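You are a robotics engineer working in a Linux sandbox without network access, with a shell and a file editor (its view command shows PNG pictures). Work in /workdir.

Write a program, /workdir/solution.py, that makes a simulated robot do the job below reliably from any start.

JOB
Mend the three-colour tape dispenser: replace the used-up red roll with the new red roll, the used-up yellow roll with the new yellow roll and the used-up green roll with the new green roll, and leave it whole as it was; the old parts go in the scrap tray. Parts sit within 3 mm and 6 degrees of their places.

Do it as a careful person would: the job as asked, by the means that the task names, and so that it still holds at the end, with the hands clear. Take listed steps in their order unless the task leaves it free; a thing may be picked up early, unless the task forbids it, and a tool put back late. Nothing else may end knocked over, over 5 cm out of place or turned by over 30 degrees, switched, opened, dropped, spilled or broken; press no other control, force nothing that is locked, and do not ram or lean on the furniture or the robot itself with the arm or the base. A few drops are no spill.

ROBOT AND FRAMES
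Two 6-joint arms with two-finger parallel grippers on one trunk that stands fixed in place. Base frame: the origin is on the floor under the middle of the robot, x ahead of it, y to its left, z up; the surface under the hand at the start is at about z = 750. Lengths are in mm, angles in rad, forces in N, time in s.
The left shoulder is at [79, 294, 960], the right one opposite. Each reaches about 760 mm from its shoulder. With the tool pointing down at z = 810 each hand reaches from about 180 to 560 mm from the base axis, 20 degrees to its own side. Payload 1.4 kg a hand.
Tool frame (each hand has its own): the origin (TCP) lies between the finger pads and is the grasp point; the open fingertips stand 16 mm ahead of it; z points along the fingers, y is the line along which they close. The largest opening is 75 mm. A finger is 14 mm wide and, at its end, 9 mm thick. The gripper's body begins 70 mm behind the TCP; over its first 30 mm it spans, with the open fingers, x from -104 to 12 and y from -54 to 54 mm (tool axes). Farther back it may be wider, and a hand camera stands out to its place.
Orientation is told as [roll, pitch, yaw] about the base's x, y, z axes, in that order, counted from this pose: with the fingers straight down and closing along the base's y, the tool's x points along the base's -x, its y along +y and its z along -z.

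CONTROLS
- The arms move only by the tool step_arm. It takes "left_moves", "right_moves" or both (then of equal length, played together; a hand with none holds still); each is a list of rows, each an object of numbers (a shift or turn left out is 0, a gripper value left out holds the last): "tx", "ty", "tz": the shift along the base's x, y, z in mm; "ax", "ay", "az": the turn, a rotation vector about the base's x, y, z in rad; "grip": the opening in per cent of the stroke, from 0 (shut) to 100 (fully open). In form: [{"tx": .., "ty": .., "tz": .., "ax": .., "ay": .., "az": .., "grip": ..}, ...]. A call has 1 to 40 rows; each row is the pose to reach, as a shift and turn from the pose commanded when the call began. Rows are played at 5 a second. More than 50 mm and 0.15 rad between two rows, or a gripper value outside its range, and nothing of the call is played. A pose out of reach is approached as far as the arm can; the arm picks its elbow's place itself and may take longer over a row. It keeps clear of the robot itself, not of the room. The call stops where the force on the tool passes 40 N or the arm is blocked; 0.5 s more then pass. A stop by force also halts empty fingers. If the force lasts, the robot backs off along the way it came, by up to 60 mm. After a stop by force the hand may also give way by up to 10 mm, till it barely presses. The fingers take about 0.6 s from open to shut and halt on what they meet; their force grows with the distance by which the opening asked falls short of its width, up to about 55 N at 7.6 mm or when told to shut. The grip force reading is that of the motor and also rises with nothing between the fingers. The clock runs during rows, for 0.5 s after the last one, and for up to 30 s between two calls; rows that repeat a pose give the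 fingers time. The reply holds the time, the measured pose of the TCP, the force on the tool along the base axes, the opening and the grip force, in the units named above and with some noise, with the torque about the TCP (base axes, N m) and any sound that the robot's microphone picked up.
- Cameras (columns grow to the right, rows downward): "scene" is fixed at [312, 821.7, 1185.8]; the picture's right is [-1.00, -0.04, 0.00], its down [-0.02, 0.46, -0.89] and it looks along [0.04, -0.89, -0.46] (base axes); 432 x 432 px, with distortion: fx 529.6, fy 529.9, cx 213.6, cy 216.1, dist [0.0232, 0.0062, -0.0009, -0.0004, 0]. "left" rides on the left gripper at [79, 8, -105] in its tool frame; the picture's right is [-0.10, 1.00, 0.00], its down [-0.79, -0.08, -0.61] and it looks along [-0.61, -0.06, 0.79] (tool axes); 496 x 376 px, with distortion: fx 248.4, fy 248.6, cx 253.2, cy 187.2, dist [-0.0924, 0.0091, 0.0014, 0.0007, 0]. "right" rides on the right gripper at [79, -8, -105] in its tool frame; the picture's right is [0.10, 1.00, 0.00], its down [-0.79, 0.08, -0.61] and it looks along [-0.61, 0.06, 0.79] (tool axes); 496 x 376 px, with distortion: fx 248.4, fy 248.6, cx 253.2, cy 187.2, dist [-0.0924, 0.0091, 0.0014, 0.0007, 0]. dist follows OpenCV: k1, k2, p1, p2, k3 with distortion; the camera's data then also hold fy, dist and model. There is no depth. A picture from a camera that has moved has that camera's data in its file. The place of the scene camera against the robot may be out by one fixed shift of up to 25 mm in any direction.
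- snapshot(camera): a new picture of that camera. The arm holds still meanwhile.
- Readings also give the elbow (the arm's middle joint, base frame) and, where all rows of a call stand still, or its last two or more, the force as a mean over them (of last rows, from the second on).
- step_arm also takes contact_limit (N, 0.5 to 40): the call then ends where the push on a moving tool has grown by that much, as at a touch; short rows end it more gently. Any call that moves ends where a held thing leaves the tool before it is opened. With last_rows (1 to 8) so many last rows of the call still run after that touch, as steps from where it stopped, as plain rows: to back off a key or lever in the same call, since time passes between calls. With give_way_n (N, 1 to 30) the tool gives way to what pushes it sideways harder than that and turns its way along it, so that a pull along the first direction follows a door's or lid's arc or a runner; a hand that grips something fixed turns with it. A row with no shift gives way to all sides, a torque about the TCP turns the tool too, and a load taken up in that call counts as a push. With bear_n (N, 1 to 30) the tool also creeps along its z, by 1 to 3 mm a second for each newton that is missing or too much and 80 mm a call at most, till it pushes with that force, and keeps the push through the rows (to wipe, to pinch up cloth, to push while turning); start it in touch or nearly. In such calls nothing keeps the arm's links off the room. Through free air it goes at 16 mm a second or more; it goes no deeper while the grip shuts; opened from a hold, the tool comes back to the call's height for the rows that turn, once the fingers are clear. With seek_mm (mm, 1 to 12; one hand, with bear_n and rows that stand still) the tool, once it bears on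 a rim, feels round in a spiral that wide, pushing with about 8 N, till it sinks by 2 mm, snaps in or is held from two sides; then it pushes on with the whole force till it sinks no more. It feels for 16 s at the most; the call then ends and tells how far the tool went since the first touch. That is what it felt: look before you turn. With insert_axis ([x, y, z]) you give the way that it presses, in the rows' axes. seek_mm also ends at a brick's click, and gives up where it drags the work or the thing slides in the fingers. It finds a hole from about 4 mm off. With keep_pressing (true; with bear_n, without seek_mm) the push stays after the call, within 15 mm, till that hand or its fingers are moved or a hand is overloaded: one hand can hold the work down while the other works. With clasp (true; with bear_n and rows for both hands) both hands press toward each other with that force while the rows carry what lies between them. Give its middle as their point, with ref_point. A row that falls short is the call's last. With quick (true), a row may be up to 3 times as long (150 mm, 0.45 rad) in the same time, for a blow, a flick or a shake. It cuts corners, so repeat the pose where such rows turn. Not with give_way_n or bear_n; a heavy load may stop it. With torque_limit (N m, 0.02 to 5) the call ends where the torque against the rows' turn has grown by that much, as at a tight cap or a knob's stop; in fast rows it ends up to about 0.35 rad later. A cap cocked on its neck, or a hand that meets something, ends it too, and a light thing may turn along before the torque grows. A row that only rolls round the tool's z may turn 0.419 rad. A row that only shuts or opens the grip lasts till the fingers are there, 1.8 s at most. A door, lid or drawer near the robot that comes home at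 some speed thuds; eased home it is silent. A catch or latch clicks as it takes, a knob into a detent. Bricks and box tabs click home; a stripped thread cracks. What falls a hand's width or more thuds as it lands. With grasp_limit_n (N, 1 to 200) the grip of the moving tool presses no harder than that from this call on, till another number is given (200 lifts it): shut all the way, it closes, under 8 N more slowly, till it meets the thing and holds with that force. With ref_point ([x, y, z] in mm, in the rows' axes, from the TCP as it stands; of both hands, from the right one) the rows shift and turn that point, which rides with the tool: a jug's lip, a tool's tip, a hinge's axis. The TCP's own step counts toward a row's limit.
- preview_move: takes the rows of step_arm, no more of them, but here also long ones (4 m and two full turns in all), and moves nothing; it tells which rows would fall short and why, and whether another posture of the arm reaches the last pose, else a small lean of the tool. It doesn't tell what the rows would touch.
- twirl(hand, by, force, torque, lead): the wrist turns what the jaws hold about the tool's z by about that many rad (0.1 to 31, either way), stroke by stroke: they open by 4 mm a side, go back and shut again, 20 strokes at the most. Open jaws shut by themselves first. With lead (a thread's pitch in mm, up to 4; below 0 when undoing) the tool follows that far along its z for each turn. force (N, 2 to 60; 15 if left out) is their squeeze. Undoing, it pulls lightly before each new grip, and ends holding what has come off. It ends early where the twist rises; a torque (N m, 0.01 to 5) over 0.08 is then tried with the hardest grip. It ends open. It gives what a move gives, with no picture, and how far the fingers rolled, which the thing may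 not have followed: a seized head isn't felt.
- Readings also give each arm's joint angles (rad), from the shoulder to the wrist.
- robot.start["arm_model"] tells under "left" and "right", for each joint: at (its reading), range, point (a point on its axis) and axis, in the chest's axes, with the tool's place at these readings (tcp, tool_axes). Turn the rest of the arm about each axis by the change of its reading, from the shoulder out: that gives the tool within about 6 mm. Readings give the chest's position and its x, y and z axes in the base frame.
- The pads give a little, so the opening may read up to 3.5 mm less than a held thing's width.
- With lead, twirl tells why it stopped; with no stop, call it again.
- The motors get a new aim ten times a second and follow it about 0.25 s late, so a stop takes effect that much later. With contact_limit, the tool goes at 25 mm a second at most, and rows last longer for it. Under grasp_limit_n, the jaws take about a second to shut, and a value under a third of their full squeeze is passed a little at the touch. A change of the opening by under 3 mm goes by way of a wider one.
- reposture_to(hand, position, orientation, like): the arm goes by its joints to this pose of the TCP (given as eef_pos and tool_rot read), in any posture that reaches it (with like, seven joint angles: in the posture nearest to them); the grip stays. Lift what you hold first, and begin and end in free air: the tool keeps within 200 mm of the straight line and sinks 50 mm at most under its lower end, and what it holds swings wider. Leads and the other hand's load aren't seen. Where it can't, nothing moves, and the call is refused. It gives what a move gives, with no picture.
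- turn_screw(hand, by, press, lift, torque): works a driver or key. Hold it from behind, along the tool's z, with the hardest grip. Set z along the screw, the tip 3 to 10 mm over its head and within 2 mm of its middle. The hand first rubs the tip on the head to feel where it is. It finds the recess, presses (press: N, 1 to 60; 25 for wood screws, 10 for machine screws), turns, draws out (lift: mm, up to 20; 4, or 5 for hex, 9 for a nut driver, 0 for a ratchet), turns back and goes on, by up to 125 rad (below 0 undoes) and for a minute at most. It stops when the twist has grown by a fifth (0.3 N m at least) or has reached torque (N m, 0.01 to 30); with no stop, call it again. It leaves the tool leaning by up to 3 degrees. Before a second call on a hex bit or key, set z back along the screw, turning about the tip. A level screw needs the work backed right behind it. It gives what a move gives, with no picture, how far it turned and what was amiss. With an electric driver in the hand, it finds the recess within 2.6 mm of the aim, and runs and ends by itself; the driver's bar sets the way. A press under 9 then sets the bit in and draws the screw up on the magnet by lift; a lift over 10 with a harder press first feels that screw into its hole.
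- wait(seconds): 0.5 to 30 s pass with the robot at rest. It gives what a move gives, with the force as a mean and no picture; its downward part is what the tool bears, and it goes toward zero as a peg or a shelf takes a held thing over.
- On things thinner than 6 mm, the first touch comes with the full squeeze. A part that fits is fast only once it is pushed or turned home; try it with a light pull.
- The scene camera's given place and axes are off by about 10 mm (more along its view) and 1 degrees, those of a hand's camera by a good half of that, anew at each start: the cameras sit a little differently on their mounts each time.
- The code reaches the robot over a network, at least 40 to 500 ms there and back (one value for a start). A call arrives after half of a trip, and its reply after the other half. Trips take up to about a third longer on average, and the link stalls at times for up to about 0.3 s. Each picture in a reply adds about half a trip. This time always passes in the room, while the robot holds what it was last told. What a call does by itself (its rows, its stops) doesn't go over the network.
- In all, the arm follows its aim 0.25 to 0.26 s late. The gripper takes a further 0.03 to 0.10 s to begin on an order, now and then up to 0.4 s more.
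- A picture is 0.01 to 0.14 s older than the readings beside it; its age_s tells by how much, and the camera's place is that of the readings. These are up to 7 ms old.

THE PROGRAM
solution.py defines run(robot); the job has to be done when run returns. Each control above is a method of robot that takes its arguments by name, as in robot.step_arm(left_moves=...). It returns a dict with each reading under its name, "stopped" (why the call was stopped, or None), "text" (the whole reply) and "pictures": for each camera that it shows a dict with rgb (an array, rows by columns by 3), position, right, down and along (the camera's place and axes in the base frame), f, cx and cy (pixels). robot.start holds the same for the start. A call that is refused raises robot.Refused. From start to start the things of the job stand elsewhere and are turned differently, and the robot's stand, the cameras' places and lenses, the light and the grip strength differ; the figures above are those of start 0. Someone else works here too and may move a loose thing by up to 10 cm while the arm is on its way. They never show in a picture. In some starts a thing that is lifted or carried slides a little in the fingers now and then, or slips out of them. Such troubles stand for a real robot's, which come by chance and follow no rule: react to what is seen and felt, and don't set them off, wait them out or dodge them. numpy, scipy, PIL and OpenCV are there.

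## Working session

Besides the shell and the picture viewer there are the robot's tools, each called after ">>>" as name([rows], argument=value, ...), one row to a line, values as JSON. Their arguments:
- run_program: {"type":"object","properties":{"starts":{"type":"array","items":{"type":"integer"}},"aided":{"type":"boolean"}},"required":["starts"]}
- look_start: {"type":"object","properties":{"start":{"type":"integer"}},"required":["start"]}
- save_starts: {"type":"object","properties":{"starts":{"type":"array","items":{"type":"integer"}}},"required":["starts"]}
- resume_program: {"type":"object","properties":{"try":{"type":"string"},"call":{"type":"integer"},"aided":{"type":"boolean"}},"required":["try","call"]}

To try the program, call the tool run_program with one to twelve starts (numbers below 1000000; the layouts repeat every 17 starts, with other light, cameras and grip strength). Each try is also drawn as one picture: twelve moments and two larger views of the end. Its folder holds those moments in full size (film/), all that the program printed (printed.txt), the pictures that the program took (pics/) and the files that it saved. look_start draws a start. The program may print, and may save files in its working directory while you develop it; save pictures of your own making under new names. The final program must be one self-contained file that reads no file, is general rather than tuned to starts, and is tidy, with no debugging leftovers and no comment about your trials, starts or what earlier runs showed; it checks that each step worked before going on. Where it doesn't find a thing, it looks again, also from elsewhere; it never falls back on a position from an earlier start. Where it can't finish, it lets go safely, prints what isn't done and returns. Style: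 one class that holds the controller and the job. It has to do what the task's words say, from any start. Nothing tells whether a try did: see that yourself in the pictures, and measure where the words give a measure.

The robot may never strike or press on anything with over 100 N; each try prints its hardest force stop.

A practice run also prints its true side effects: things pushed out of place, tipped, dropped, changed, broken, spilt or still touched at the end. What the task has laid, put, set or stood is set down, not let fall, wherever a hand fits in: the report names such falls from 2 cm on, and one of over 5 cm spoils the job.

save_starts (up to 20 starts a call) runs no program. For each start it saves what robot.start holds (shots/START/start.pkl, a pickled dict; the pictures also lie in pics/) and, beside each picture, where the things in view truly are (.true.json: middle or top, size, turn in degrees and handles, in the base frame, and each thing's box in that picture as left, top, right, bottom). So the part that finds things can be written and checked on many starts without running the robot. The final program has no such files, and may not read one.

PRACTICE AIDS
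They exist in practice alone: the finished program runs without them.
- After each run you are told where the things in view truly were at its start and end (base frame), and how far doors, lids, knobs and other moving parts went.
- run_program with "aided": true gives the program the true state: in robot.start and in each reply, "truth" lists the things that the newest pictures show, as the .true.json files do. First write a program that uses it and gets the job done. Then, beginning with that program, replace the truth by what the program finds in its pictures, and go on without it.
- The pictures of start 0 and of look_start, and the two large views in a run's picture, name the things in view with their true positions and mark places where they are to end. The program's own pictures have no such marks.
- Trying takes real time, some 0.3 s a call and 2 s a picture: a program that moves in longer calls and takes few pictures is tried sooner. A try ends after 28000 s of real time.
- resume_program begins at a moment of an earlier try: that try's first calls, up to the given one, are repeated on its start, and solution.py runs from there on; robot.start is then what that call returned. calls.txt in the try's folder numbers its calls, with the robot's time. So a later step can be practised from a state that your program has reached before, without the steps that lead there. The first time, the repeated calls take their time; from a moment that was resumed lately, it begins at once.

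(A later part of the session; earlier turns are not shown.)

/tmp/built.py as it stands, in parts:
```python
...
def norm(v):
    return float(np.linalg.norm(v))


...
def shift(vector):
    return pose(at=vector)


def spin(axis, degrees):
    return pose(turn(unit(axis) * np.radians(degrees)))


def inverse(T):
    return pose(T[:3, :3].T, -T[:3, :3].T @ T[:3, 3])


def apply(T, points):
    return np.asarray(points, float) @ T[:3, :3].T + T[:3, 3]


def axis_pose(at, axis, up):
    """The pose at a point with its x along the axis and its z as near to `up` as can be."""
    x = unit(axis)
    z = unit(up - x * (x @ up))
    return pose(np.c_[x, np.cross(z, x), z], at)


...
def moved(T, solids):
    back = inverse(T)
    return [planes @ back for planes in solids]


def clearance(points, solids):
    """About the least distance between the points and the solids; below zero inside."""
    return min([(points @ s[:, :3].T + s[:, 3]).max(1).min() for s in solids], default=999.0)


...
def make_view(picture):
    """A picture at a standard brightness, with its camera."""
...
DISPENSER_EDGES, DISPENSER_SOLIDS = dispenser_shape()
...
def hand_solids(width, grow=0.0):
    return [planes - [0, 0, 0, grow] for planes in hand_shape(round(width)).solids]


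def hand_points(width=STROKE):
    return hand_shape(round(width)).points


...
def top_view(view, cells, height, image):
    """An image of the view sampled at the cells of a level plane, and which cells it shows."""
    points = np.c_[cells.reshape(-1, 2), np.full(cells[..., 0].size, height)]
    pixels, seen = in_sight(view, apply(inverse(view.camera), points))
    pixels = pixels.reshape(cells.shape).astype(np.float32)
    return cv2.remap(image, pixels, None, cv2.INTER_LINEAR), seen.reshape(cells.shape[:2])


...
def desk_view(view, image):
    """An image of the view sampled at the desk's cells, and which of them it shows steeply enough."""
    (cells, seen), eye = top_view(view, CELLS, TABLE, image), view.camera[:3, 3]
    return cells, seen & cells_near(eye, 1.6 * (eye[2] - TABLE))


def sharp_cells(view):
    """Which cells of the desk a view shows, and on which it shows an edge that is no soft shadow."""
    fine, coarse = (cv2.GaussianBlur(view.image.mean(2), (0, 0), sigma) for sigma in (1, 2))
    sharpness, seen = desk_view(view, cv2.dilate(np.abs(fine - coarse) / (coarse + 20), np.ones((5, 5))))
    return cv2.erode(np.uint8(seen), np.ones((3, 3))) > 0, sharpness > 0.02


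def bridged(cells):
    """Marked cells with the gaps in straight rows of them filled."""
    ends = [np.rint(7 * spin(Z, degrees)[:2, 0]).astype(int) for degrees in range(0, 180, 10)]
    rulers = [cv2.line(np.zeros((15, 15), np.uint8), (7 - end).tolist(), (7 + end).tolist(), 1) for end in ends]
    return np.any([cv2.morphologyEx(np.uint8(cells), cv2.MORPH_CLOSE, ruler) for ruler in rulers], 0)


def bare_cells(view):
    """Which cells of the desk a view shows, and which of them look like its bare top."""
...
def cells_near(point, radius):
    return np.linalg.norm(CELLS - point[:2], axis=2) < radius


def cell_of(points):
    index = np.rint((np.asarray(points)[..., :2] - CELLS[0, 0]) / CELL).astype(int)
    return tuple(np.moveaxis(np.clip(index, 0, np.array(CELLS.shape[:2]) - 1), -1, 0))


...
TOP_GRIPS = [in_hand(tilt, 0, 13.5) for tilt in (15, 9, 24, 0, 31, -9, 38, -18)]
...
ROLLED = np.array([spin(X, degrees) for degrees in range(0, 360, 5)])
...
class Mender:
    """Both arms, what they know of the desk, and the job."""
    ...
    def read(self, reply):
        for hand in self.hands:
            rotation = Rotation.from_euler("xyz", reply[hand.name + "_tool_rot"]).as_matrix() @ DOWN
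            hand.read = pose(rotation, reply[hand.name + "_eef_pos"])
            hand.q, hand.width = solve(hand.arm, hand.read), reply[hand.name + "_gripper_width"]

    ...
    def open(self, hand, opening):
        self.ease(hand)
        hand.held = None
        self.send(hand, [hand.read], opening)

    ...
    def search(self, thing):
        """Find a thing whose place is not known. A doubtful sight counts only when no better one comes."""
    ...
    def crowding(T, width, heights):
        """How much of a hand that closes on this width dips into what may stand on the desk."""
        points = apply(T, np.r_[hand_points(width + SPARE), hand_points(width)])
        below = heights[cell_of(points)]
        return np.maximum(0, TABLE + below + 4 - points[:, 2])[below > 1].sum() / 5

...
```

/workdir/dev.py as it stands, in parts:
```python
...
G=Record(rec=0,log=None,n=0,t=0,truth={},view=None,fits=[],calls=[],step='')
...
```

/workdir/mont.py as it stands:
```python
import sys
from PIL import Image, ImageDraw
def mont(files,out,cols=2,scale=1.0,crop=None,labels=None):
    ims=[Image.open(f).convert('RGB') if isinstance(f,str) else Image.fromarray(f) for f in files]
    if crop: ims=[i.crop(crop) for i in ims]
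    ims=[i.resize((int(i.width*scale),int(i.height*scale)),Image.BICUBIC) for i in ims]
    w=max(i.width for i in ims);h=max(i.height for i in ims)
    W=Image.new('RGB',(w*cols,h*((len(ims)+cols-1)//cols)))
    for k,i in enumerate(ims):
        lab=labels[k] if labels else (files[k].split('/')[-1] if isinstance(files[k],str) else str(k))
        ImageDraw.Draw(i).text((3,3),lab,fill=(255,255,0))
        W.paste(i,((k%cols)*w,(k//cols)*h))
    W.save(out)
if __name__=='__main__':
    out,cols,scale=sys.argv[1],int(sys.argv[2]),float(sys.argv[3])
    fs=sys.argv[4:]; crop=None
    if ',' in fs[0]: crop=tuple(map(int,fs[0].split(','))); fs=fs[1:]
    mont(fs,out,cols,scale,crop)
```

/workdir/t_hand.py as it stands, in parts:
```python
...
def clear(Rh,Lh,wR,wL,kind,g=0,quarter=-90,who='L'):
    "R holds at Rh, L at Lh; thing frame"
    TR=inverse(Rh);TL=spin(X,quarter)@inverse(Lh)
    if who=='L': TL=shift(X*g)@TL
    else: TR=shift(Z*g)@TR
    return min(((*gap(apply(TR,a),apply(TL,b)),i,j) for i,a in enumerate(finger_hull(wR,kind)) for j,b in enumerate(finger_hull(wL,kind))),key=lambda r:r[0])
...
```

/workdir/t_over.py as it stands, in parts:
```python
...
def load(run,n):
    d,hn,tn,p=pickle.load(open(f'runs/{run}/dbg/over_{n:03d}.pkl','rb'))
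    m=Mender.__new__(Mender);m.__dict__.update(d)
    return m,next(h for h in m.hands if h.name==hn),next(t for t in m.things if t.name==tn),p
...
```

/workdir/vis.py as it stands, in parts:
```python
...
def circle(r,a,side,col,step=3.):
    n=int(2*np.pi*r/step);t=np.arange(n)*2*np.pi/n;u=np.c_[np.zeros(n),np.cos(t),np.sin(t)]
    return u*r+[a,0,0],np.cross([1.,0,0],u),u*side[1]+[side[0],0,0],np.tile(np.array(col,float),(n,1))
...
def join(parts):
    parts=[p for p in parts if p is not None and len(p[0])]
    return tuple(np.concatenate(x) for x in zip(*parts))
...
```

View /workdir/v/m.jpg

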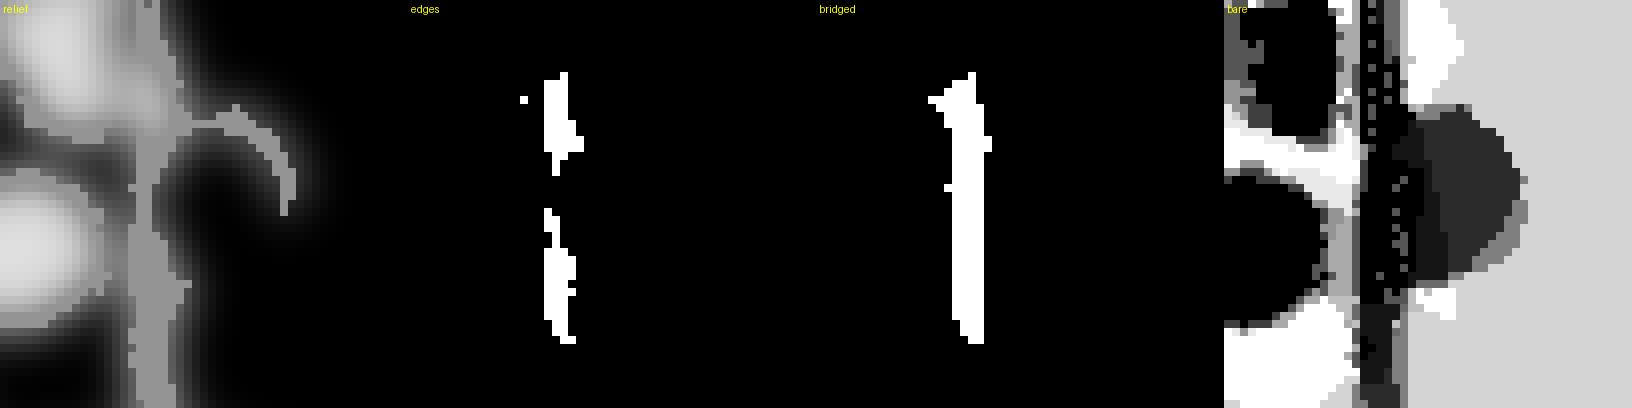

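```bash
cd /workdir && cat > t_close.py <<'E'
import pickle,sys,numpy as np,cv2,glob
from dev import *
from mont import mont
def view_of(run,n):
    d=pickle.load(open(glob.glob(f'runs/{run}/dbg/{n:03d}_?.pkl')[0],'rb'))
    v=make_view(d['picture']);v.camera=d['camera'];v.solids=d['solids'];return v,d
if __name__=='__main__':
  ims=[];labs=[]
  for a in sys.argv[1:]:
    run,n=a.split(':');v,d=view_of(run,int(n))
    place=v.camera@[f for f in d['fits']][-1][0] if 0 else None
    import re
    l=[l for l in open(f'runs/{run}/log.txt') if f'measure v{n} ' in l][0];at=np.array(re.search(r'\d \[(.*?)\]',l).group(1).split(),float)
    c=cell_of(at);sl=(slice(c[0]-25,c[0]+26),slice(c[1]-25,c[1]+26))
    seen,sharp=sharp_cells(v);s2,bare=bare_cells(v);col,_=desk_view(v,v.image)
    f=lambda a:cv2.resize(np.uint8(np.clip(a[sl],0,255))[::-1,::-1],None,fx=6,fy=6,interpolation=0)
    ims+=[f(col*1.4*seen[...,None]),f(np.dstack([sharp*seen*255,seen*90,seen*90])),f(np.dstack([(~bare)*s2*255,s2*90,s2*90]))];labs+=[a[-7:],'sharp','not bare']
  mont(ims,'v/m.jpg',6,1.0,labels=labs)
E
python3 t_close.py 039_start222:292 039_start222:294 039_start222:296 039_start222:308 039_start227:27 039_start229:278 039_start230:309 039_start230:171
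```

```text
Traceback (most recent call last):
  File "/workdir/t_close.py", line 17, in <module>
    ims+=[f(col*1.4*seen[...,None]),f(np.dstack([sharp*seen*255,seen*90,seen*90])),f(np.dstack([(~bare)*s2*255,s2*90,s2*90]))];labs+=[a[-7:],'sharp','not bare']
          ~^^^^^^^^^^^^^^^^^^^^^^^^
  File "/workdir/t_close.py", line 16, in <lambda>
    f=lambda a:cv2.resize(np.uint8(np.clip(a[sl],0,255))[::-1,::-1],None,fx=6,fy=6,interpolation=0)
               ~~~~~~~~~~^^^^^^^^^^^^^^^^^^^^^^^^^^^^^^^^^^^^^^^^^^^^^^^^^^^^^^^^^^^^^^^^^^^^^^^^^^
cv2.error: OpenCV(4.12.0) /io/opencv/modules/imgproc/src/resize.cpp:4208: error: (-215:Assertion failed) !ssize.empty() in function 'resize'
```

View /workdir/v/m.jpg

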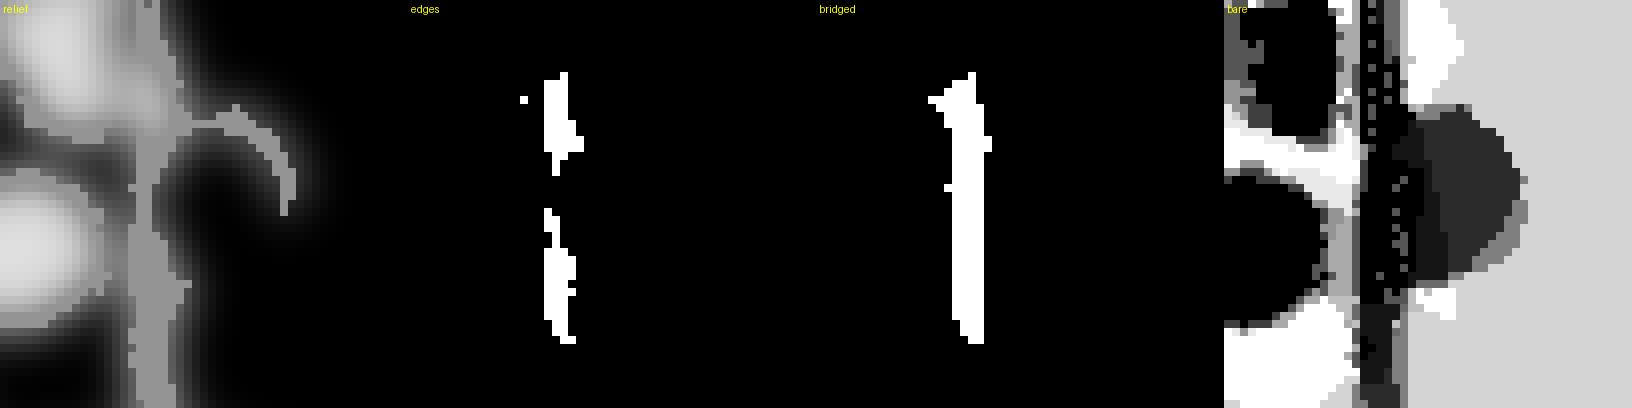

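```bash
cd /workdir && sed -i 's/slice(c\[0\]-25,c\[0\]+26)/slice(max(0,c[0]-25),c[0]+26)/' t_close.py && python3 t_close.py 039_start222:292 039_start222:294 039_start222:296 039_start222:308 039_start227:27 039_start229:278 039_start230:309 039_start230:171
```

```text
(no output)
```

View /workdir/v/m.jpg

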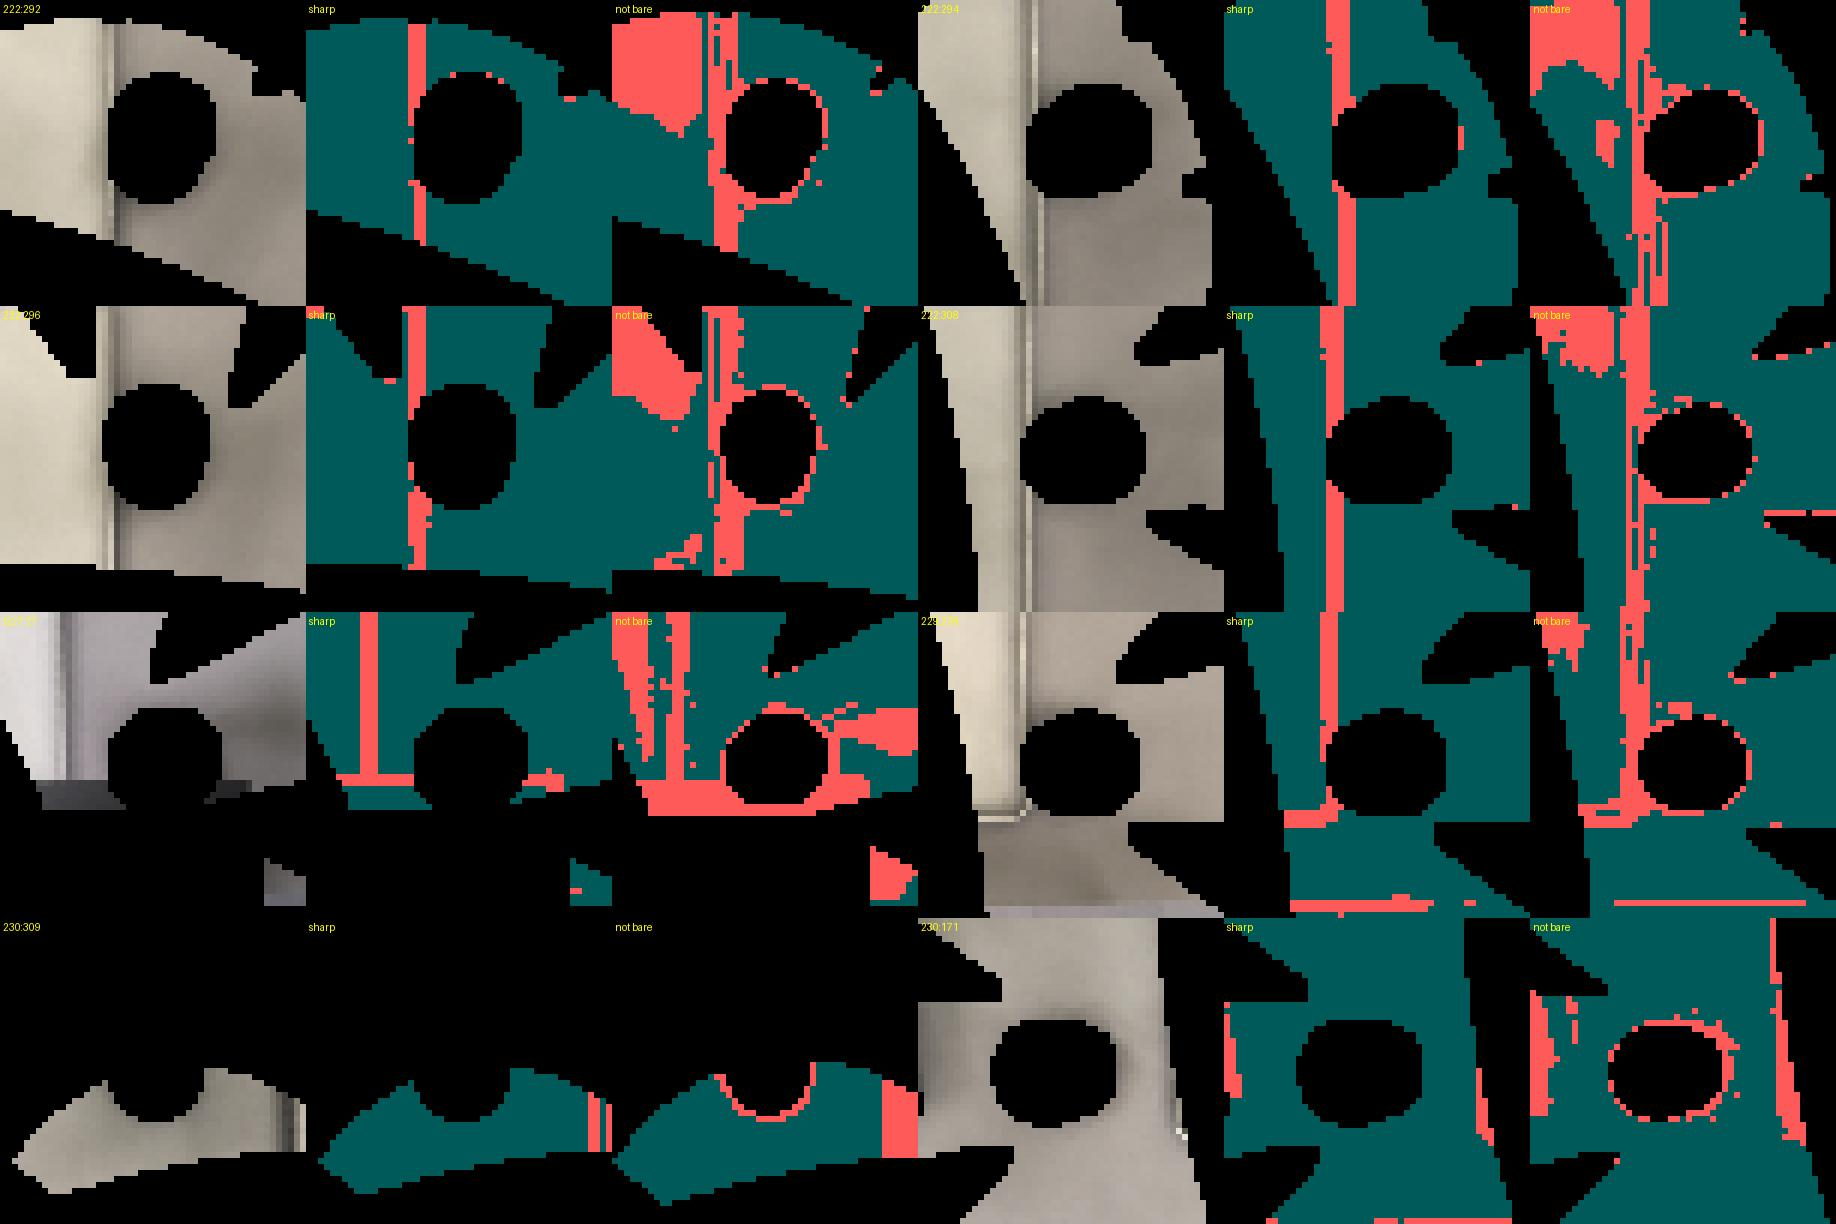

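```bash
cd /workdir && python3 - <<'E'
import pickle,glob
d=pickle.load(open('runs/039_start222/dbg/296_r.pkl','rb'))
for t in d['truth']:
    if 'supply' in t['name'] or 'green roll'==t['name']: print(t)
print(d.keys(), d['step'])
import collections
c=collections.Counter(p.split('/')[1][:3] for p in glob.glob('runs/*/dbg/*_?.pkl'));print(sorted(c.items()))
E
grep -B7 "RECOVER" runs/037_start197/log.txt | grep -v learn | cut -c1-150 | sed -E 's/ +/ /g'; grep -c "" /dev/null; grep -l "does not get hold" runs/03*/log.txt runs/03*/printed.txt | tr '\n' ' '
```

```text
{'name': 'green roll', 'centre': [370.0, -428.0, 759.0], 'size': [54.0, 54.0, 19.0], 'yaw': -16.0, 'tilt': 0, 'foot_top_z': [750.0, 769.0]}
{'name': 'supply tray', 'centre': [349.0, -346.0, 756.0], 'size': [110.0, 270.0, 12.0], 'yaw': -90.0, 'tilt': 0, 'foot_top_z': [750.0, 762.0]}
dict_keys(['picture', 'hand', 'q', 'width', 'other', 'camera', 'mount', 'solids', 'truth', 'step', 'held', 'holds', 'fits', 'dispenser']) pick
[('008', 36), ('009', 13), ('012', 18), ('013', 13), ('015', 50), ('016', 107), ('017', 200), ('021', 702), ('022', 68), ('023', 427), ('024', 484), ('025', 961), ('027', 1144), ('028', 1030), ('029', 1061), ('030', 1071), ('031', 1101), ('034', 1095), ('035', 1443), ('036', 589), ('037', 934), ('039', 358)]
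[118 t245] approach left to 1 err [ 0.4 0.5 -0.2] q3 1.66
[120 t247] == seat red
[120 t247] == pick left new red roll
[122 t251] measure v122 0.83/129 [373.9 -23.1 758.4] ax[ 0 0 100] off [0.9 0.4 0. ] 0.2deg
[126 t259] approach left to 0 err [-1. -0.3 7.6] q3 1.54
[129 t262] settle left 3 calls err [-0.5 -0.9 6.2] 0.9deg False
[129 t262] RECOVER the left hand does not get hold of the new red roll
0
runs/030_start116/log.txt runs/030_start117/log.txt runs/034_start150/log.txt runs/035_start184/log.txt runs/035_start186/log.txt runs/035_start187/log.txt runs/035_start188/log.txt runs/035_start191/log.txt runs/037_start197/log.txt runs/037_start205/log.txt runs/039_start222/log.txt runs/039_start229/log.txt runs/030_start116/printed.txt runs/030_start117/printed.txt runs/033_start146/printed.txt runs/034_start150/printed.txt runs/035_start184/printed.txt runs/035_start186/printed.txt runs/035_start187/printed.txt runs/035_start188/printed.txt runs/035_start191/printed.txt runs/037_start197/printed.txt runs/037_start205/printed.txt runs/038_start222/printed.txt runs/038_start229/printed.txt runs/039_start222/printed.txt runs/039_start229/printed.txt 
```

```bash
cd /workdir && cat > t_picks.py <<'E'
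import pickle,sys,numpy as np,cv2,glob,re
from dev import *
out=[]
for L in sorted(glob.glob('runs/0[23]*/log.txt')):
    run=L.split('/')[1]
    if int(run[:3])<25 or run[:3]=='035': continue
    lines=open(L).read().split('\n');cur=None
    for i,l in enumerate(lines):
        m=re.search(r'== pick (\w+) new (\w+) roll',l)
        if m: cur=dict(run=run,hand=m[1],colour=m[2],views=[]);continue
        if '==' in l: cur=None
        if cur is None: continue
        m=re.search(r'measure v(\d+) ([\d.]+)/\d+ \[(.*?)\]',l)
        if m and float(m[2])>.5: cur['views'].append((int(m[1]),np.array(m[3].split(),float)))
        m=re.search(r'approach \w+ to 0 err \[(.*?)\]',l)
        if m and cur['views']:
            cur['err']=np.array(m[1].split(),float);cur['next']=' | '.join(re.sub(r' +',' ',x) for x in lines[i+1:i+4] if 'shut' in x or 'RECOVER' in x or 'settle' in x)
            cur['ds']=[]
            for n,at in cur['views']:
                f=glob.glob(f'runs/{run}/dbg/{n:03d}_?.pkl')
                if f: cur['ds'].append((n,at,pickle.load(open(f[0],'rb'))))
            if cur['ds']: out.append(cur)
            cur=None
print(len(out));pickle.dump(out,open('/tmp/picks.pkl','wb'))
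rows=[]
for c in out:
    n,at,d=c['ds'][-1];T=d['camera']@inverse(d['mount'])
    # final pose: the roll's middle 13.5 ahead of the TCP
    T=shift(at-apply(T,Z*13.5))@T
    room=clearance(apply(T,hand_points(68)),moved(d['dispenser'],DISPENSER_SOLIDS))
    if room<16: rows.append((room,c['run'],n,c['err'],c['next'][:110]))
for r in sorted(rows,key=lambda r:r[0]): print('%.1f'%r[0],*r[1:])
E
python3 t_picks.py
```

```text
592
2.8 039_start229 348 [-0.8  2.3  9.7] [355 t595] settle right 3 calls err [-0.1 2.5 8.2] 1.6deg False | [355 t595] RECOVER the right hand does not g
3.3 025_start20 443 [-0.4  0.5 -1. ] [447 t748] settle right 0 calls err [-0.4 0.5 -1. ] 0.3deg True | [448 t750] shut right for 54.0 w 51.8 True o
4.1 025_start20 408 [-0.7  1.3  0.6] [415 t710] settle right 3 calls err [ 0.1 -0.2 -1.8] 0.3deg True | [416 t712] shut right for 54.0 w 52.3 True 
4.2 025_start20 475 [ 0.5 -0.2 -0.4] [479 t785] settle right 0 calls err [ 0.5 -0.2 -0.4] 0.2deg True | [480 t787] shut right for 54.0 w 51.8 True 
4.3 025_start15 465 [-0.2  0.6 -1.8] [471 t869] settle left 2 calls err [-0.7 -0.5 0.3] 0.2deg True | [472 t872] shut left for 54.0 w 51.9 True oth
4.5 025_start12 389 [ 0.5  0.3 -0.4] [393 t706] settle left 0 calls err [ 0.5 0.3 -0.4] 0.2deg True | [394 t708] shut left for 54.0 w 52.1 True oth
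4.9 025_start15 162 [ 0.6 -0.6  1.4] [169 t373] settle left 3 calls err [-0.3 0.4 -1.1] 0.1deg True | [170 t375] shut left for 54.0 w 52.9 True oth
4.9 025_start23 612 [-0.3  0.8 -0.4] [616 t1077] settle left 0 calls err [-0.3 0.8 -0.4] 0.4deg True | [617 t1079] shut left for 54.0 w 51.6 True o
4.9 025_start16 364 [-0.5 -0.6 -0.2] [368 t633] settle left 0 calls err [-0.5 -0.6 -0.2] 0.4deg True | [369 t635] shut left for 54.0 w 52.9 True ot
5.0 025_start16 426 [-1.   0.3 -0.2] [430 t708] settle left 0 calls err [-1. 0.3 -0.2] 0.3deg True | [431 t710] shut left for 54.0 w 52.7 True othe
5.0 025_start23 349 [ 0.  -0.9  1. ] [354 t653] settle left 1 calls err [ 0.4 -0.6 0.3] 0.1deg True | [355 t656] shut left for 54.0 w 52.4 True oth
5.1 025_start12 184 [-1.   0.6 -1.9] [191 t387] settle left 3 calls err [-0.2 2.1 -1.3] 0.4deg True | [192 t389] shut left for 54.0 w 51.8 True oth
5.2 025_start16 330 [-0.9  0.9 -0.8] [337 t598] settle left 3 calls err [ 0.3 -0.1 -0.3] 0.3deg True | [338 t600] shut left for 54.0 w 52.8 True ot
5.2 025_start23 415 [-0.3  0.6  0.6] [419 t736] settle left 0 calls err [-0.3 0.6 0.6] 0.5deg True | [420 t739] shut left for 54.0 w 51.7 True othe
5.2 025_start23 381 [-0.9  0.8 -1.5] [388 t697] settle left 3 calls err [ 0.2 -0.2 -1.6] 0.1deg True | [389 t699] shut left for 54.0 w 51.6 True ot
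5.3 025_start11 251 [-1.1  0.6 -1. ] [258 t411] settle left 3 calls err [ 0.1 0.2 -1.1] 0.4deg True | [259 t413] shut left for 54.0 w 52.6 True oth
5.3 037_start197 122 [-1.  -0.3  7.6] [129 t262] settle left 3 calls err [-0.5 -0.9 6.2] 0.9deg False | [129 t262] RECOVER the left hand does not ge
5.4 025_start15 229 [-0.  -0.4 -1. ] [233 t462] settle left 0 calls err [-0. -0.4 -1. ] 0.3deg True | [234 t465] shut left for 54.0 w 52.5 True oth
5.4 025_start16 164 [ 0.2  0.9 -1.4] [171 t322] settle left 3 calls err [-0.6 0.6 -0.8] 0.4deg True | [172 t324] shut left for 54.0 w 52.5 True oth
5.4 025_start16 395 [0.6 0.2 0.4] [399 t672] settle left 0 calls err [0.6 0.2 0.4] 0.5deg True | [400 t675] shut left for 54.0 w 52.9 True other
5.4 025_start9 167 [0.2 0.8 0.6] [171 t352] settle left 0 calls err [0.2 0.8 0.6] 0.3deg True | [172 t354] shut left for 54.0 w 53.3 True other
5.6 025_start15 196 [ 0.2  1.7 -0.4] [202 t419] settle left 2 calls err [ 0.9 0.1 -0.2] 0.2deg True | [203 t422] shut left for 54.0 w 52.4 True oth
5.7 025_start23 318 [-0.4  0.6 -0.3] [322 t612] settle left 0 calls err [-0.4 0.6 -0.3] 0.3deg True | [323 t614] shut left for 54.0 w 52.0 True oth
5.7 025_start9 443 [1.3 0.9 0.6] [448 t797] settle left 1 calls err [-0. -0.3 0. ] 0.1deg True | [449 t799] shut left for 54.0 w 53.0 True othe
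5.7 025_start20 160 [-0.4  0.2 -0.1] [164 t327] settle left 0 calls err [-0.4 0.2 -0.1] 0.1deg True | [165 t329] shut left for 54.0 w 53.1 True oth
5.8 025_start12 420 [ 0.   2.  -1.5] [427 t749] settle left 3 calls err [-1. 0.8 -1.5] 0.4deg True | [428 t751] shut left for 54.0 w 51.7 True othe
5.9 027_start35 343 [-1.6  0.5  5.7] [350 t654] settle left 3 calls err [ 1.2 1.2 -2. ] 0.6deg True | [351 t656] shut left for 54.0 w 53.4 True oth
5.9 025_start23 171 [-0.5  1.1 -1.3] [176 t367] settle left 1 calls err [ 0.4 -0.2 -1. ] 0.4deg True | [177 t369] shut left for 54.0 w 53.1 True ot
5.9 025_start11 185 [-0.5 -0.5 -2.6] [192 t343] settle left 3 calls err [1.2 1.7 0.2] 0.2deg True | [193 t345] shut left for 54.0 w 52.3 True other
6.0 025_start11 461 [-0.6 -0.3  1.6] [466 t702] settle left 1 calls err [-0.2 -0.2 0.9] 0.1deg True | [467 t704] shut left for 54.0 w 51.6 True oth
6.0 025_start15 291 [-1.4  0.7  0. ] [297 t550] settle left 2 calls err [ 0.9 -0.6 0.2] 0.2deg True | [298 t552] shut left for 54.0 w 52.3 True oth
6.0 025_start12 454 [-0.  -0.3 -0.5] [458 t790] settle left 0 calls err [-0. -0.3 -0.5] 0.1deg True | [459 t792] shut left for 54.0 w 51.8 True oth
6.0 025_start9 229 [-1.9 -1.  -1.4] [235 t433] settle left 2 calls err [-0.5 -0.8 -0.5] 0.2deg True | [236 t435] shut left for 54.0 w 53.0 True ot
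6.0 025_start15 260 [0.1 0.3 0.5] [264 t505] settle left 0 calls err [0.1 0.3 0.5] 0.2deg True | [265 t508] shut left for 54.0 w 52.5 True other
6.1 027_start35 530 [ 0.  -1.3 -1.1] [537 t991] settle left 3 calls err [-0.5 -0.5 -1. ] 0.4deg True | [538 t994] shut left for 54.0 w 51.8 True ot
6.2 025_start9 198 [-0.4 -0.6 -0.5] [202 t391] settle left 0 calls err [-0.4 -0.6 -0.5] 0.2deg True | [203 t393] shut left for 54.0 w 53.3 True ot
6.2 025_start16 457 [ 0.4  0.6 -0.4] [461 t747] settle left 0 calls err [ 0.4 0.6 -0.4] 0.1deg True | [462 t749] shut left for 54.0 w 53.0 True oth
6.3 025_start12 218 [-0.1  0.7 -0.6] [222 t423] settle left 0 calls err [-0.1 0.7 -0.6] 0.2deg True | [223 t425] shut left for 54.0 w 51.5 True oth
6.3 025_start16 603 [ 0.1 -0.   0.8] [607 t991] settle left 0 calls err [ 0.1 -0. 0.8] 0.2deg True | [608 t993] shut left for 54.0 w 52.7 True othe
6.4 025_start20 222 [ 0.1  0.  -0.5] [226 t401] settle left 0 calls err [ 0.1 0. -0.5] 0.2deg True | [227 t403] shut left for 54.0 w 53.1 True othe
6.4 025_start23 446 [-1.   1.5 -1.9] [453 t778] settle left 3 calls err [-0.4 -0.3 -0.9] 0.2deg True | [454 t781] shut left for 54.0 w 51.4 True ot
6.5 025_start20 191 [ 0.   0.3 -1.1] [195 t364] settle left 0 calls err [ 0. 0.3 -1.1] 0.4deg True | [196 t366] shut left for 54.0 w 52.9 True othe
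6.5 039_start229 380 [0.4 0.7 4.8] [387 t646] settle right 3 calls err [-0.2 1.8 3.7] 0.6deg False | [388 t648] shut right for 54.0 w 53.4 True o
6.6 025_start11 219 [-1.3  0.3 -2.3] [224 t376] settle left 1 calls err [0.5 0.7 0.1] 0.3deg True | [225 t378] shut left for 54.0 w 52.6 True other
6.7 025_start9 262 [-0.1 -1.2  0.2] [266 t471] settle left 0 calls err [-0.1 -1.2 0.2] 0.2deg True | [267 t473] shut left for 54.0 w 53.1 True oth
6.7 025_start11 285 [-0.1 -0.5 -0.4] [289 t444] settle left 0 calls err [-0.1 -0.5 -0.4] 0.1deg True | [290 t446] shut left for 54.0 w 52.3 True ot
7.3 028_start19 163 [0.1 0.3 1.2] [168 t364] settle left 1 calls err [-0.7 0.3 -0.4] 0.3deg True | [169 t366] shut left for 54.0 w 53.0 True oth
8.2 036_start186 331 [-0.5  0.5  2.5] [338 t586] settle right 3 calls err [-0.6 0.7 2.2] 0.2deg True | [339 t588] shut right for 54.0 w 52.4 True ot
8.5 027_start44 474 [-0.4 -0.3  6.7] [481 t891] settle left 3 calls err [-1.3 -1.6 5.2] 0.8deg False | [481 t891] RECOVER the left hand does not ge
8.5 031_start129 24 [-0.   0.3  3.8] [31 t78] settle right 3 calls err [1.1 0.9 2.8] 0.2deg True | [32 t80] shut right for 54.0 w 51.9 True other m
8.6 028_start21 669 [-0.   0.2 -0.5] [673 t1265] settle right 0 calls err [-0. 0.2 -0.5] 0.2deg True | [674 t1267] shut right for 54.0 w 52.3 True 
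8.9 025_start12 77 [-0.1  0.4  1. ] [81 t187] settle right 0 calls err [-0.1 0.4 1. ] 0.2deg True | [82 t189] shut right for 54.0 w 53.3 True othe
9.8 027_start44 36 [0.2 0.6 0.7] [40 t97] settle right 0 calls err [0.2 0.6 0.7] 0.2deg True | [41 t99] shut right for 54.0 w 52.1 True other m
9.9 031_start126 236 [ 0.7  0.9 -0.2] [240 t456] settle right 0 calls err [ 0.7 0.9 -0.2] 0.1deg True | [241 t458] shut right for 54.0 w 52.1 True o
9.9 031_start127 341 [-0.4 -1.4 -0.6] [346 t693] settle right 1 calls err [-0.2 0.6 -1. ] 0.3deg True | [347 t695] shut right for 54.0 w 52.6 True o
10.5 037_start197 137 [ 1.5 -0.1 -0.6] [144 t287] settle left 3 calls err [-1.5 0.6 -2.7] 0.3deg True | [145 t289] shut left for 54.0 w 53.2 True oth
10.5 037_start197 410 [-0.   0.1 -0.7] [414 t771] settle left 0 calls err [-0. 0.1 -0.7] 0.2deg True | [415 t773] shut left for 54.0 w 52.8 True othe
10.6 029_start110 351 [ 0.9 -0.7 -0.2] [355 t731] settle right 0 calls err [ 0.9 -0.7 -0.2] 0.1deg True | [356 t733] shut right for 54.0 w 52.7 True 
10.7 028_start20 25 [-0.6 -0.3  0.1] [29 t87] settle right 0 calls err [-0.6 -0.3 0.1] 0.1deg True | [30 t89] shut right for 54.0 w 51.6 True other
11.1 039_start229 363 [ 0.7 -0.4  0.5] [367 t612] settle right 0 calls err [ 0.7 -0.4 0.5] 0.2deg True | [368 t614] shut right for 54.0 w 52.9 True o
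11.2 031_start127 206 [-1.1 -0.9 -1. ] [212 t436] settle right 2 calls err [ 0.1 -0.2 0.1] 0.0deg True | [213 t439] shut right for 54.0 w 53.7 True o
11.3 034_start163 258 [0.7 0.5 0.3] [262 t475] settle left 0 calls err [0.7 0.5 0.3] 0.3deg True | [263 t477] shut left for 54.0 w 51.3 True other
11.8 027_start29 549 [ 0.1  0.4 -0.4] [553 t1124] settle left 0 calls err [ 0.1 0.4 -0.4] 0.2deg True | [554 t1126] shut left for 54.0 w 53.0 True o
12.1 029_start110 213 [2.2 0.4 0.3] [220 t472] settle right 3 calls err [-1.5 0.6 -2.1] 0.4deg True | [221 t474] shut right for 54.0 w 52.1 True o
12.8 027_start33 463 [0.1 0.  0. ] [467 t825] settle left 0 calls err [0.1 0. 0. ] 0.2deg True | [468 t827] shut left for 54.0 w 51.7 True other 
13.2 037_start214 460 [-0.9  1.8 -1. ] [465 t1008] settle left 1 calls err [ 0.1 -0.6 -0.6] 0.2deg True | [466 t1010] shut left for 54.0 w 53.2 True 
13.3 030_start120 233 [-0.6 -1.6 -1.2] [240 t488] settle right 3 calls err [-0. 0. 0.5] 0.2deg True | [241 t491] shut right for 54.0 w 51.6 True othe
13.6 029_start103 26 [ 0.2 -0.1  0.2] [30 t92] settle right 0 calls err [ 0.2 -0.1 0.2] 0.4deg True | [31 t94] shut right for 54.0 w 53.0 True other
13.7 037_start214 332 [ 0.3  1.1 -1.6] [338 t772] settle left 2 calls err [ 0.1 0.3 -1.1] 0.1deg True | [339 t774] shut left for 54.0 w 51.6 True oth
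13.7 027_start44 489 [1.7 0.2 0.9] [494 t914] settle left 1 calls err [-0. 0.6 -0.9] 0.0deg True | [495 t916] shut left for 54.0 w 53.9 True othe
13.8 027_start44 304 [-0.5 -0.3 -0.6] [308 t594] settle right 0 calls err [-0.5 -0.3 -0.6] 0.2deg True | [309 t596] shut right for 54.0 w 51.7 True 
13.9 027_start29 271 [-0.7  0.9  0.1] [275 t575] settle right 0 calls err [-0.7 0.9 0.1] 0.4deg True | [276 t577] shut right for 54.0 w 54.1 True ot
14.1 034_start163 389 [-0.2  0.2  1. ] [393 t684] settle left 0 calls err [-0.2 0.2 1. ] 0.2deg True | [394 t685] shut left for 54.0 w 52.5 True othe
14.1 034_start164 303 [-0.2  0.8 -0.2] [307 t603] settle right 0 calls err [-0.2 0.8 -0.2] 0.1deg True | [308 t605] shut right for 54.0 w 53.0 True o
14.5 025_start20 26 [-0.7 -0.1  0.4] [30 t94] settle left 0 calls err [-0.7 -0.1 0.4] 0.1deg True | [31 t96] shut left for 54.0 w 52.0 True other m
14.7 029_start112 95 [ 0.2 -0.4 -0.6] [99 t206] settle left 0 calls err [ 0.2 -0.4 -0.6] 0.0deg True | [100 t208] shut left for 54.0 w 53.4 True oth
14.8 027_start32 155 [-0.3 -1.   0.1] [159 t348] settle right 0 calls err [-0.3 -1. 0.1] 0.6deg True | [160 t350] shut right for 54.0 w 52.9 True ot
15.7 037_start198 352 [-1.2 -0.9 -1.2] [359 t688] settle right 3 calls err [ 0.8 0.6 -0.9] 0.1deg True | [360 t689] shut right for 54.0 w 52.9 True o
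15.8 028_start24 276 [-0.1  0.5  0.7] [280 t553] settle right 0 calls err [-0.1 0.5 0.7] 0.3deg True | [281 t555] shut right for 54.0 w 53.7 True ot
```

```bash
cd /workdir && cat > t_heel.py <<'E'
import pickle,numpy as np
from dev import *
from scipy.optimize import minimize
out=pickle.load(open('/tmp/picks.pkl','rb'))
rng=np.random.default_rng(0)
walls=np.concatenate([])if 0 else None
# points on the dispenser's walls
P=[]
wall=[(-46.5,-8.8),(-25,12),(-7.9,12),(7.9,12),(24,12),(50,-0.3),(84.8,-.3),(97.3,-30.7)]
for x in(-88.35,-73.65,88.35,73.65):
    for a,b in zip(wall,wall[1:]):
        for t in np.linspace(0,1,30): P.append((x,*(np.array(a)*(1-t)+np.array(b)*t)))
for x in np.arange(-88,89,1.):
    P.append((x,84.8,-.3))
    if min(abs(x-c) for c in(-81,-27,27,81))<7.4: P+= [(x,-46.5,-8.8),(x,-25,12)]
P=np.array(P)
cases=[]
for c in out:
    if c['run'][:3]=='025': continue
    n,at,d=c['ds'][-1];T=d['camera']@inverse(d['mount'])
    if abs(T[2,1])>.3: continue
    T=shift(at-apply(T,Z*13.5))@T
    import re
    m=re.search(r'calls err \[(.*?)\]',c['next']);e=np.array(m[1].split(),float) if m else c['err']
    stuck=c['err'][2]>2.4
    T=shift(c['err'] if stuck else Z*0)@T
    L=apply(inverse(T)@d['dispenser'],P);L[:,1]=abs(L[:,1])
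    dist=(L@hand_solids(68)[1][:,:3].T+hand_solids(68)[1][:,3]).max(1);k=dist.argmin()
    cases.append((L[dist<25],stuck))
    if dist[k]<13: print('%5.1f'%dist[k],'STUCK' if stuck else '     ',c['run'],n,'point x,thick,z',L[k]-(0,34,0),'tilt %.0f'%np.degrees(np.arcsin(T[2,0])),c['err'][2],e[2])
pickle.dump(cases,open('/tmp/heel.pkl','wb'))
E
python3 t_heel.py | sort -n
```

```text
  2.7 STUCK 039_start229 348 point x,thick,z [-46.    9.4 -14.3] tilt -16 9.7 8.2
  3.7 STUCK 039_start229 380 point x,thick,z [ 10.   20.6 -29.7] tilt -20 4.8 3.7
  6.3 STUCK 037_start197 122 point x,thick,z [-50.5  12.3 -13.3] tilt -16 7.6 6.2
  7.1       028_start19 163 point x,thick,z [13.6 -6.4 -2.7] tilt -45 1.2 -0.4
  7.1       029_start110 351 point x,thick,z [-60.6  14.  -20.4] tilt -16 -0.2 -0.2
  7.5 STUCK 027_start35 343 point x,thick,z [-53.7  12.7 -14.2] tilt -16 5.7 -2.0
  8.1       030_start120 233 point x,thick,z [ 14.6  28.  -39. ] tilt -16 -1.2 0.5
  8.3       027_start44 36 point x,thick,z [-100.2   19.   -51.4] tilt 11 0.7 0.7
  8.7 STUCK 027_start44 474 point x,thick,z [-53.7  14.1 -12.7] tilt -15 6.7 5.2
  8.8       031_start126 236 point x,thick,z [-59.9  -1.2 -17.6] tilt -16 -0.2 -0.2
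  8.9 STUCK 036_start186 331 point x,thick,z [-74.6  16.8 -29.6] tilt 0 2.5 2.2
  9.0       027_start35 530 point x,thick,z [ 7.5 17.8 -3.4] tilt -22 -1.1 -1.0
  9.9       028_start20 25 point x,thick,z [-63.8   6.  -19.4] tilt -16 0.1 0.1
 10.0       027_start44 304 point x,thick,z [ 16.5  26.  -27.1] tilt -10 -0.6 -0.6
 10.3       029_start105 27 point x,thick,z [ 16.8  30.3 -39.2] tilt -15 -0.8 -0.8
 10.3       039_start229 363 point x,thick,z [-63.8   3.2 -18.9] tilt -16 0.5 0.5
 10.7       031_start127 341 point x,thick,z [-54.5  15.6 -10.8] tilt -15 -0.6 -1.0
 11.0       027_start44 751 point x,thick,z [ 17.5  30.9 -39.2] tilt -15 -1.5 -0.5
 11.1       037_start214 460 point x,thick,z [-62.2  17.  -16.6] tilt -16 -1.0 -0.6
 11.5       034_start163 389 point x,thick,z [-62.4  17.2 -16.1] tilt -16 1.0 1.0
 12.0       034_start163 258 point x,thick,z [-65.3  17.9 -18.1] tilt -16 0.3 0.3
 12.1       031_start127 206 point x,thick,z [-54.8  16.7  -9.2] tilt -16 -1.0 0.1
 12.3       028_start21 669 point x,thick,z [18.2 10.5 27.3] tilt -39 -0.5 -0.5
 12.6 STUCK 031_start129 24 point x,thick,z [-70.6  21.5 -30.2] tilt 9 3.8 2.8
 12.8       037_start205 114 point x,thick,z [ 19.3  32.9 -39.4] tilt -16 0.2 0.2
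```

```bash
cd /workdir && cat > t_rim.py <<'E'
import pickle,numpy as np,sys,os
from dev import *
def cases():
  if os.path.exists('/tmp/rim.pkl'): return pickle.load(open('/tmp/rim.pkl','rb'))
  res=[]
  for c in pickle.load(open('/tmp/picks.pkl','rb')):
    for n,at,d in c['ds']:
        tr={t['name']:t for t in d['truth'] or []}
        if 'supply tray' not in tr or c['colour']+' roll' not in tr: continue
        r,t=tr[c['colour']+' roll'],tr['supply tray']
        if r.get('tilt') or r['centre'][2]>765 or norm(np.array(r['centre'])-at)>25: continue
        tray=shift(at*(1,1,0)+(np.array(t['centre'])-r['centre'])*(1,1,0))@spin(Z,t['yaw'])
        def rim(p):
            q=np.abs(apply(inverse(tray),p)[...,:2])-(53.5-6,133.5-6)
            return np.abs(np.linalg.norm(np.maximum(q,0),axis=-1)+np.minimum(q.max(-1),0)-6)-1.5
        if rim(at)>45: continue
        place=axis_pose(at,Z,X);Ts=place@ROLLED[::3]@inverse(TOP_GRIPS[0]);clear=[]
        for T in Ts:
            p=apply(T,np.concatenate([hand_points(w) for w in range(54,69,2)]));p=p[p[:,2]<at[2]+12.5-(r['centre'][2]-750)+1]
            clear.append(rim(p).min())
        Tn=d['camera']@inverse(d['mount']);cur=np.argmax([T[:3,0]@Tn[:3,0] for T in Ts])
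        res.append(dict(run=c['run'],n=n,at=at,d=d,Ts=Ts,clear=np.array(clear),cur=cur,gap=rim(at)-27,inside=r['centre'][2]>761,last=n==c['ds'][-1][0],place=place,colour=c['colour']))
  pickle.dump(res,open('/tmp/rim.pkl','wb'));return res
def view(c):
    d=c['d'];v=make_view(d['picture']);v.camera=d['camera'];v.solids=list(d['solids']);return v
def old(c):
    v=view(c);seen,sharp=sharp_cells(v);e=seen&sharp&cells_near(c['at'],70)
    h=np.zeros(e.shape);h[bridged(e)&~cells_near(c['at'],28)]=35
    return np.maximum(h,1.5*cv2.GaussianBlur(h,(0,0),3))
def report(name,f,C,show=0):
    M=[];G=[];rows=[]
    for c in C:
        h=f(c);cr=np.array([Mender.crowding(T,54,h) for T in c['Ts']]);bad=c['clear']<0.5;good=c['clear']>5
        if not bad.any() or not good.any(): continue
        m=cr[bad].min()-cr[good].min();M.append(m)
        cur=c['cur'];rows.append((m,c['run'],c['n'],'gap %.0f'%c['gap'],c['inside'],'cur clear %.0f crowd %.0f best good %.0f'%(c['clear'][cur],cr[cur],cr[good].min())))
        if bad[cur]: G.append(cr[cur]-cr[good].min())
    print(name,len(M),'margin pct',np.percentile(M,[0,5,10,25,50]).round(),'current bad',len(G),np.sort(G).round()[:12])
    for r in sorted(rows)[:show]: print('   %.0f'%r[0],*r[1:])
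if __name__=='__main__':
    C=cases();print(len(C))
    print('last views with little clearance',[(c['run'],c['n'],round(c['clear'][c['cur']],1),round(c['gap'])) for c in C if c['last'] and c['clear'][c['cur']]<3])
    report('old',old,C,14)
E
rm -f /tmp/rim.pkl; python3 t_rim.py | sed 's/np.float64//g'
```

```text
175
last views with little clearance [('025_start27', 75, (0.9), 12), ('027_start44', 388, (2.1), 12), ('028_start19', 29, (-1.2), 8), ('030_start116', 161, (-1.5), 2), ('030_start116', 326, (-1.5), 9), ('031_start129', 212, (0.9), 12), ('031_start133', 301, (-0.4), 9), ('034_start150', 293, (-1.4), 9), ('034_start150', 312, (-0.7), 10), ('034_start163', 170, (2.1), 12), ('034_start167', 293, (-1.5), 9), ('034_start180', 179, (0.9), 12), ('036_start129', 153, (0.9), 12), ('037_start197', 199, (0.9), 12), ('037_start201', 312, (-0.9), 10), ('039_start222', 296, (-1.4), 0)]
old 126 margin pct [-14.   0.   0.  65. 147.] current bad 42 [  2.  88. 147. 185. 186. 195. 199. 211. 227. 229. 233. 235.]
   -14 031_start137 295 gap 0 False cur clear 19 crowd 28 best good 28
   -4 030_start120 319 gap 0 False cur clear 19 crowd 46 best good 46
   0 025_start27 75 gap 12 False cur clear 1 crowd 0 best good 0
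   0 027_start44 388 gap 12 False cur clear 2 crowd 32 best good 0
   0 028_start21 307 gap 1 False cur clear 10 crowd 0 best good 0
   0 028_start22 285 gap 4 True cur clear 14 crowd 5 best good 0
   0 030_start124 267 gap 4 True cur clear 14 crowd 0 best good 0
   0 031_start129 212 gap 12 False cur clear 1 crowd 3 best good 0
   0 034_start180 177 gap 12 False cur clear 0 crowd 2 best good 0
   0 034_start180 179 gap 12 False cur clear 1 crowd 2 best good 0
   0 036_start192 330 gap 5 True cur clear 15 crowd 0 best good 0
   0 036_start192 332 gap 5 True cur clear 24 crowd 0 best good 0
   0 037_start197 199 gap 12 False cur clear 1 crowd 0 best good 0
   0 037_start198 29 gap 5 True cur clear 22 crowd 3 best good 0
```

```bash
cd /workdir && cat > t_rim2.py <<'E'
from t_rim import *
from mont import mont
def show(C,want,f):
    ims=[];labs=[]
    for c in C:
        if f"{c['run'][:3]}_{c['run'][9:]}:{c['n']}" not in want: continue
        v=view(c);h=f(c);at=c['at']
        cells=at[:2]+np.stack(np.meshgrid(np.arange(75,-75,-.5),np.arange(75,-75,-.5),indexing='ij'),-1)
        v.solids=[];im,seen=top_view(v,cells,TABLE+6,v.image);im=np.uint8(np.clip(im*1.3,0,255))*seen[...,None].astype(np.uint8)
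        H=h[cell_of(cells)];im=im.copy();im[H>=35]=im[H>=35]*.6+np.array([100,0,0])
        for k,T in enumerate(c['Ts']):
            for s in(-1,1):
                p=apply(T,(0,s*35,13));u=((at[:2]+75-p[:2])*2)[::-1].astype(int)
                if k==c['cur']: cv2.circle(im,tuple(u.tolist()),7,(0,255,255),2)
        ims.append(im);cr=np.array([Mender.crowding(T,54,h) for T in c['Ts']])
        labs.append(f"{c['run'][:3]}_{c['run'][9:]}:{c['n']} clear {c['clear'][c['cur']]:.0f} crowd {cr[c['cur']]:.0f}/{cr.min():.0f}")
    mont(ims,'v/m.jpg',6,1.0,labels=labs)
if __name__=='__main__':
    show(cases(),'028_19:29 030_116:161 030_116:326 031_133:301 034_150:293 034_150:312 034_167:293 037_201:312 031_137:295 030_120:319 034_180:179 028_21:307 028_22:285 030_124:267 036_192:330 039_222:292 039_222:294 039_222:296'.split(),old)
E
python3 t_rim2.py
```

```text
(no output)
```

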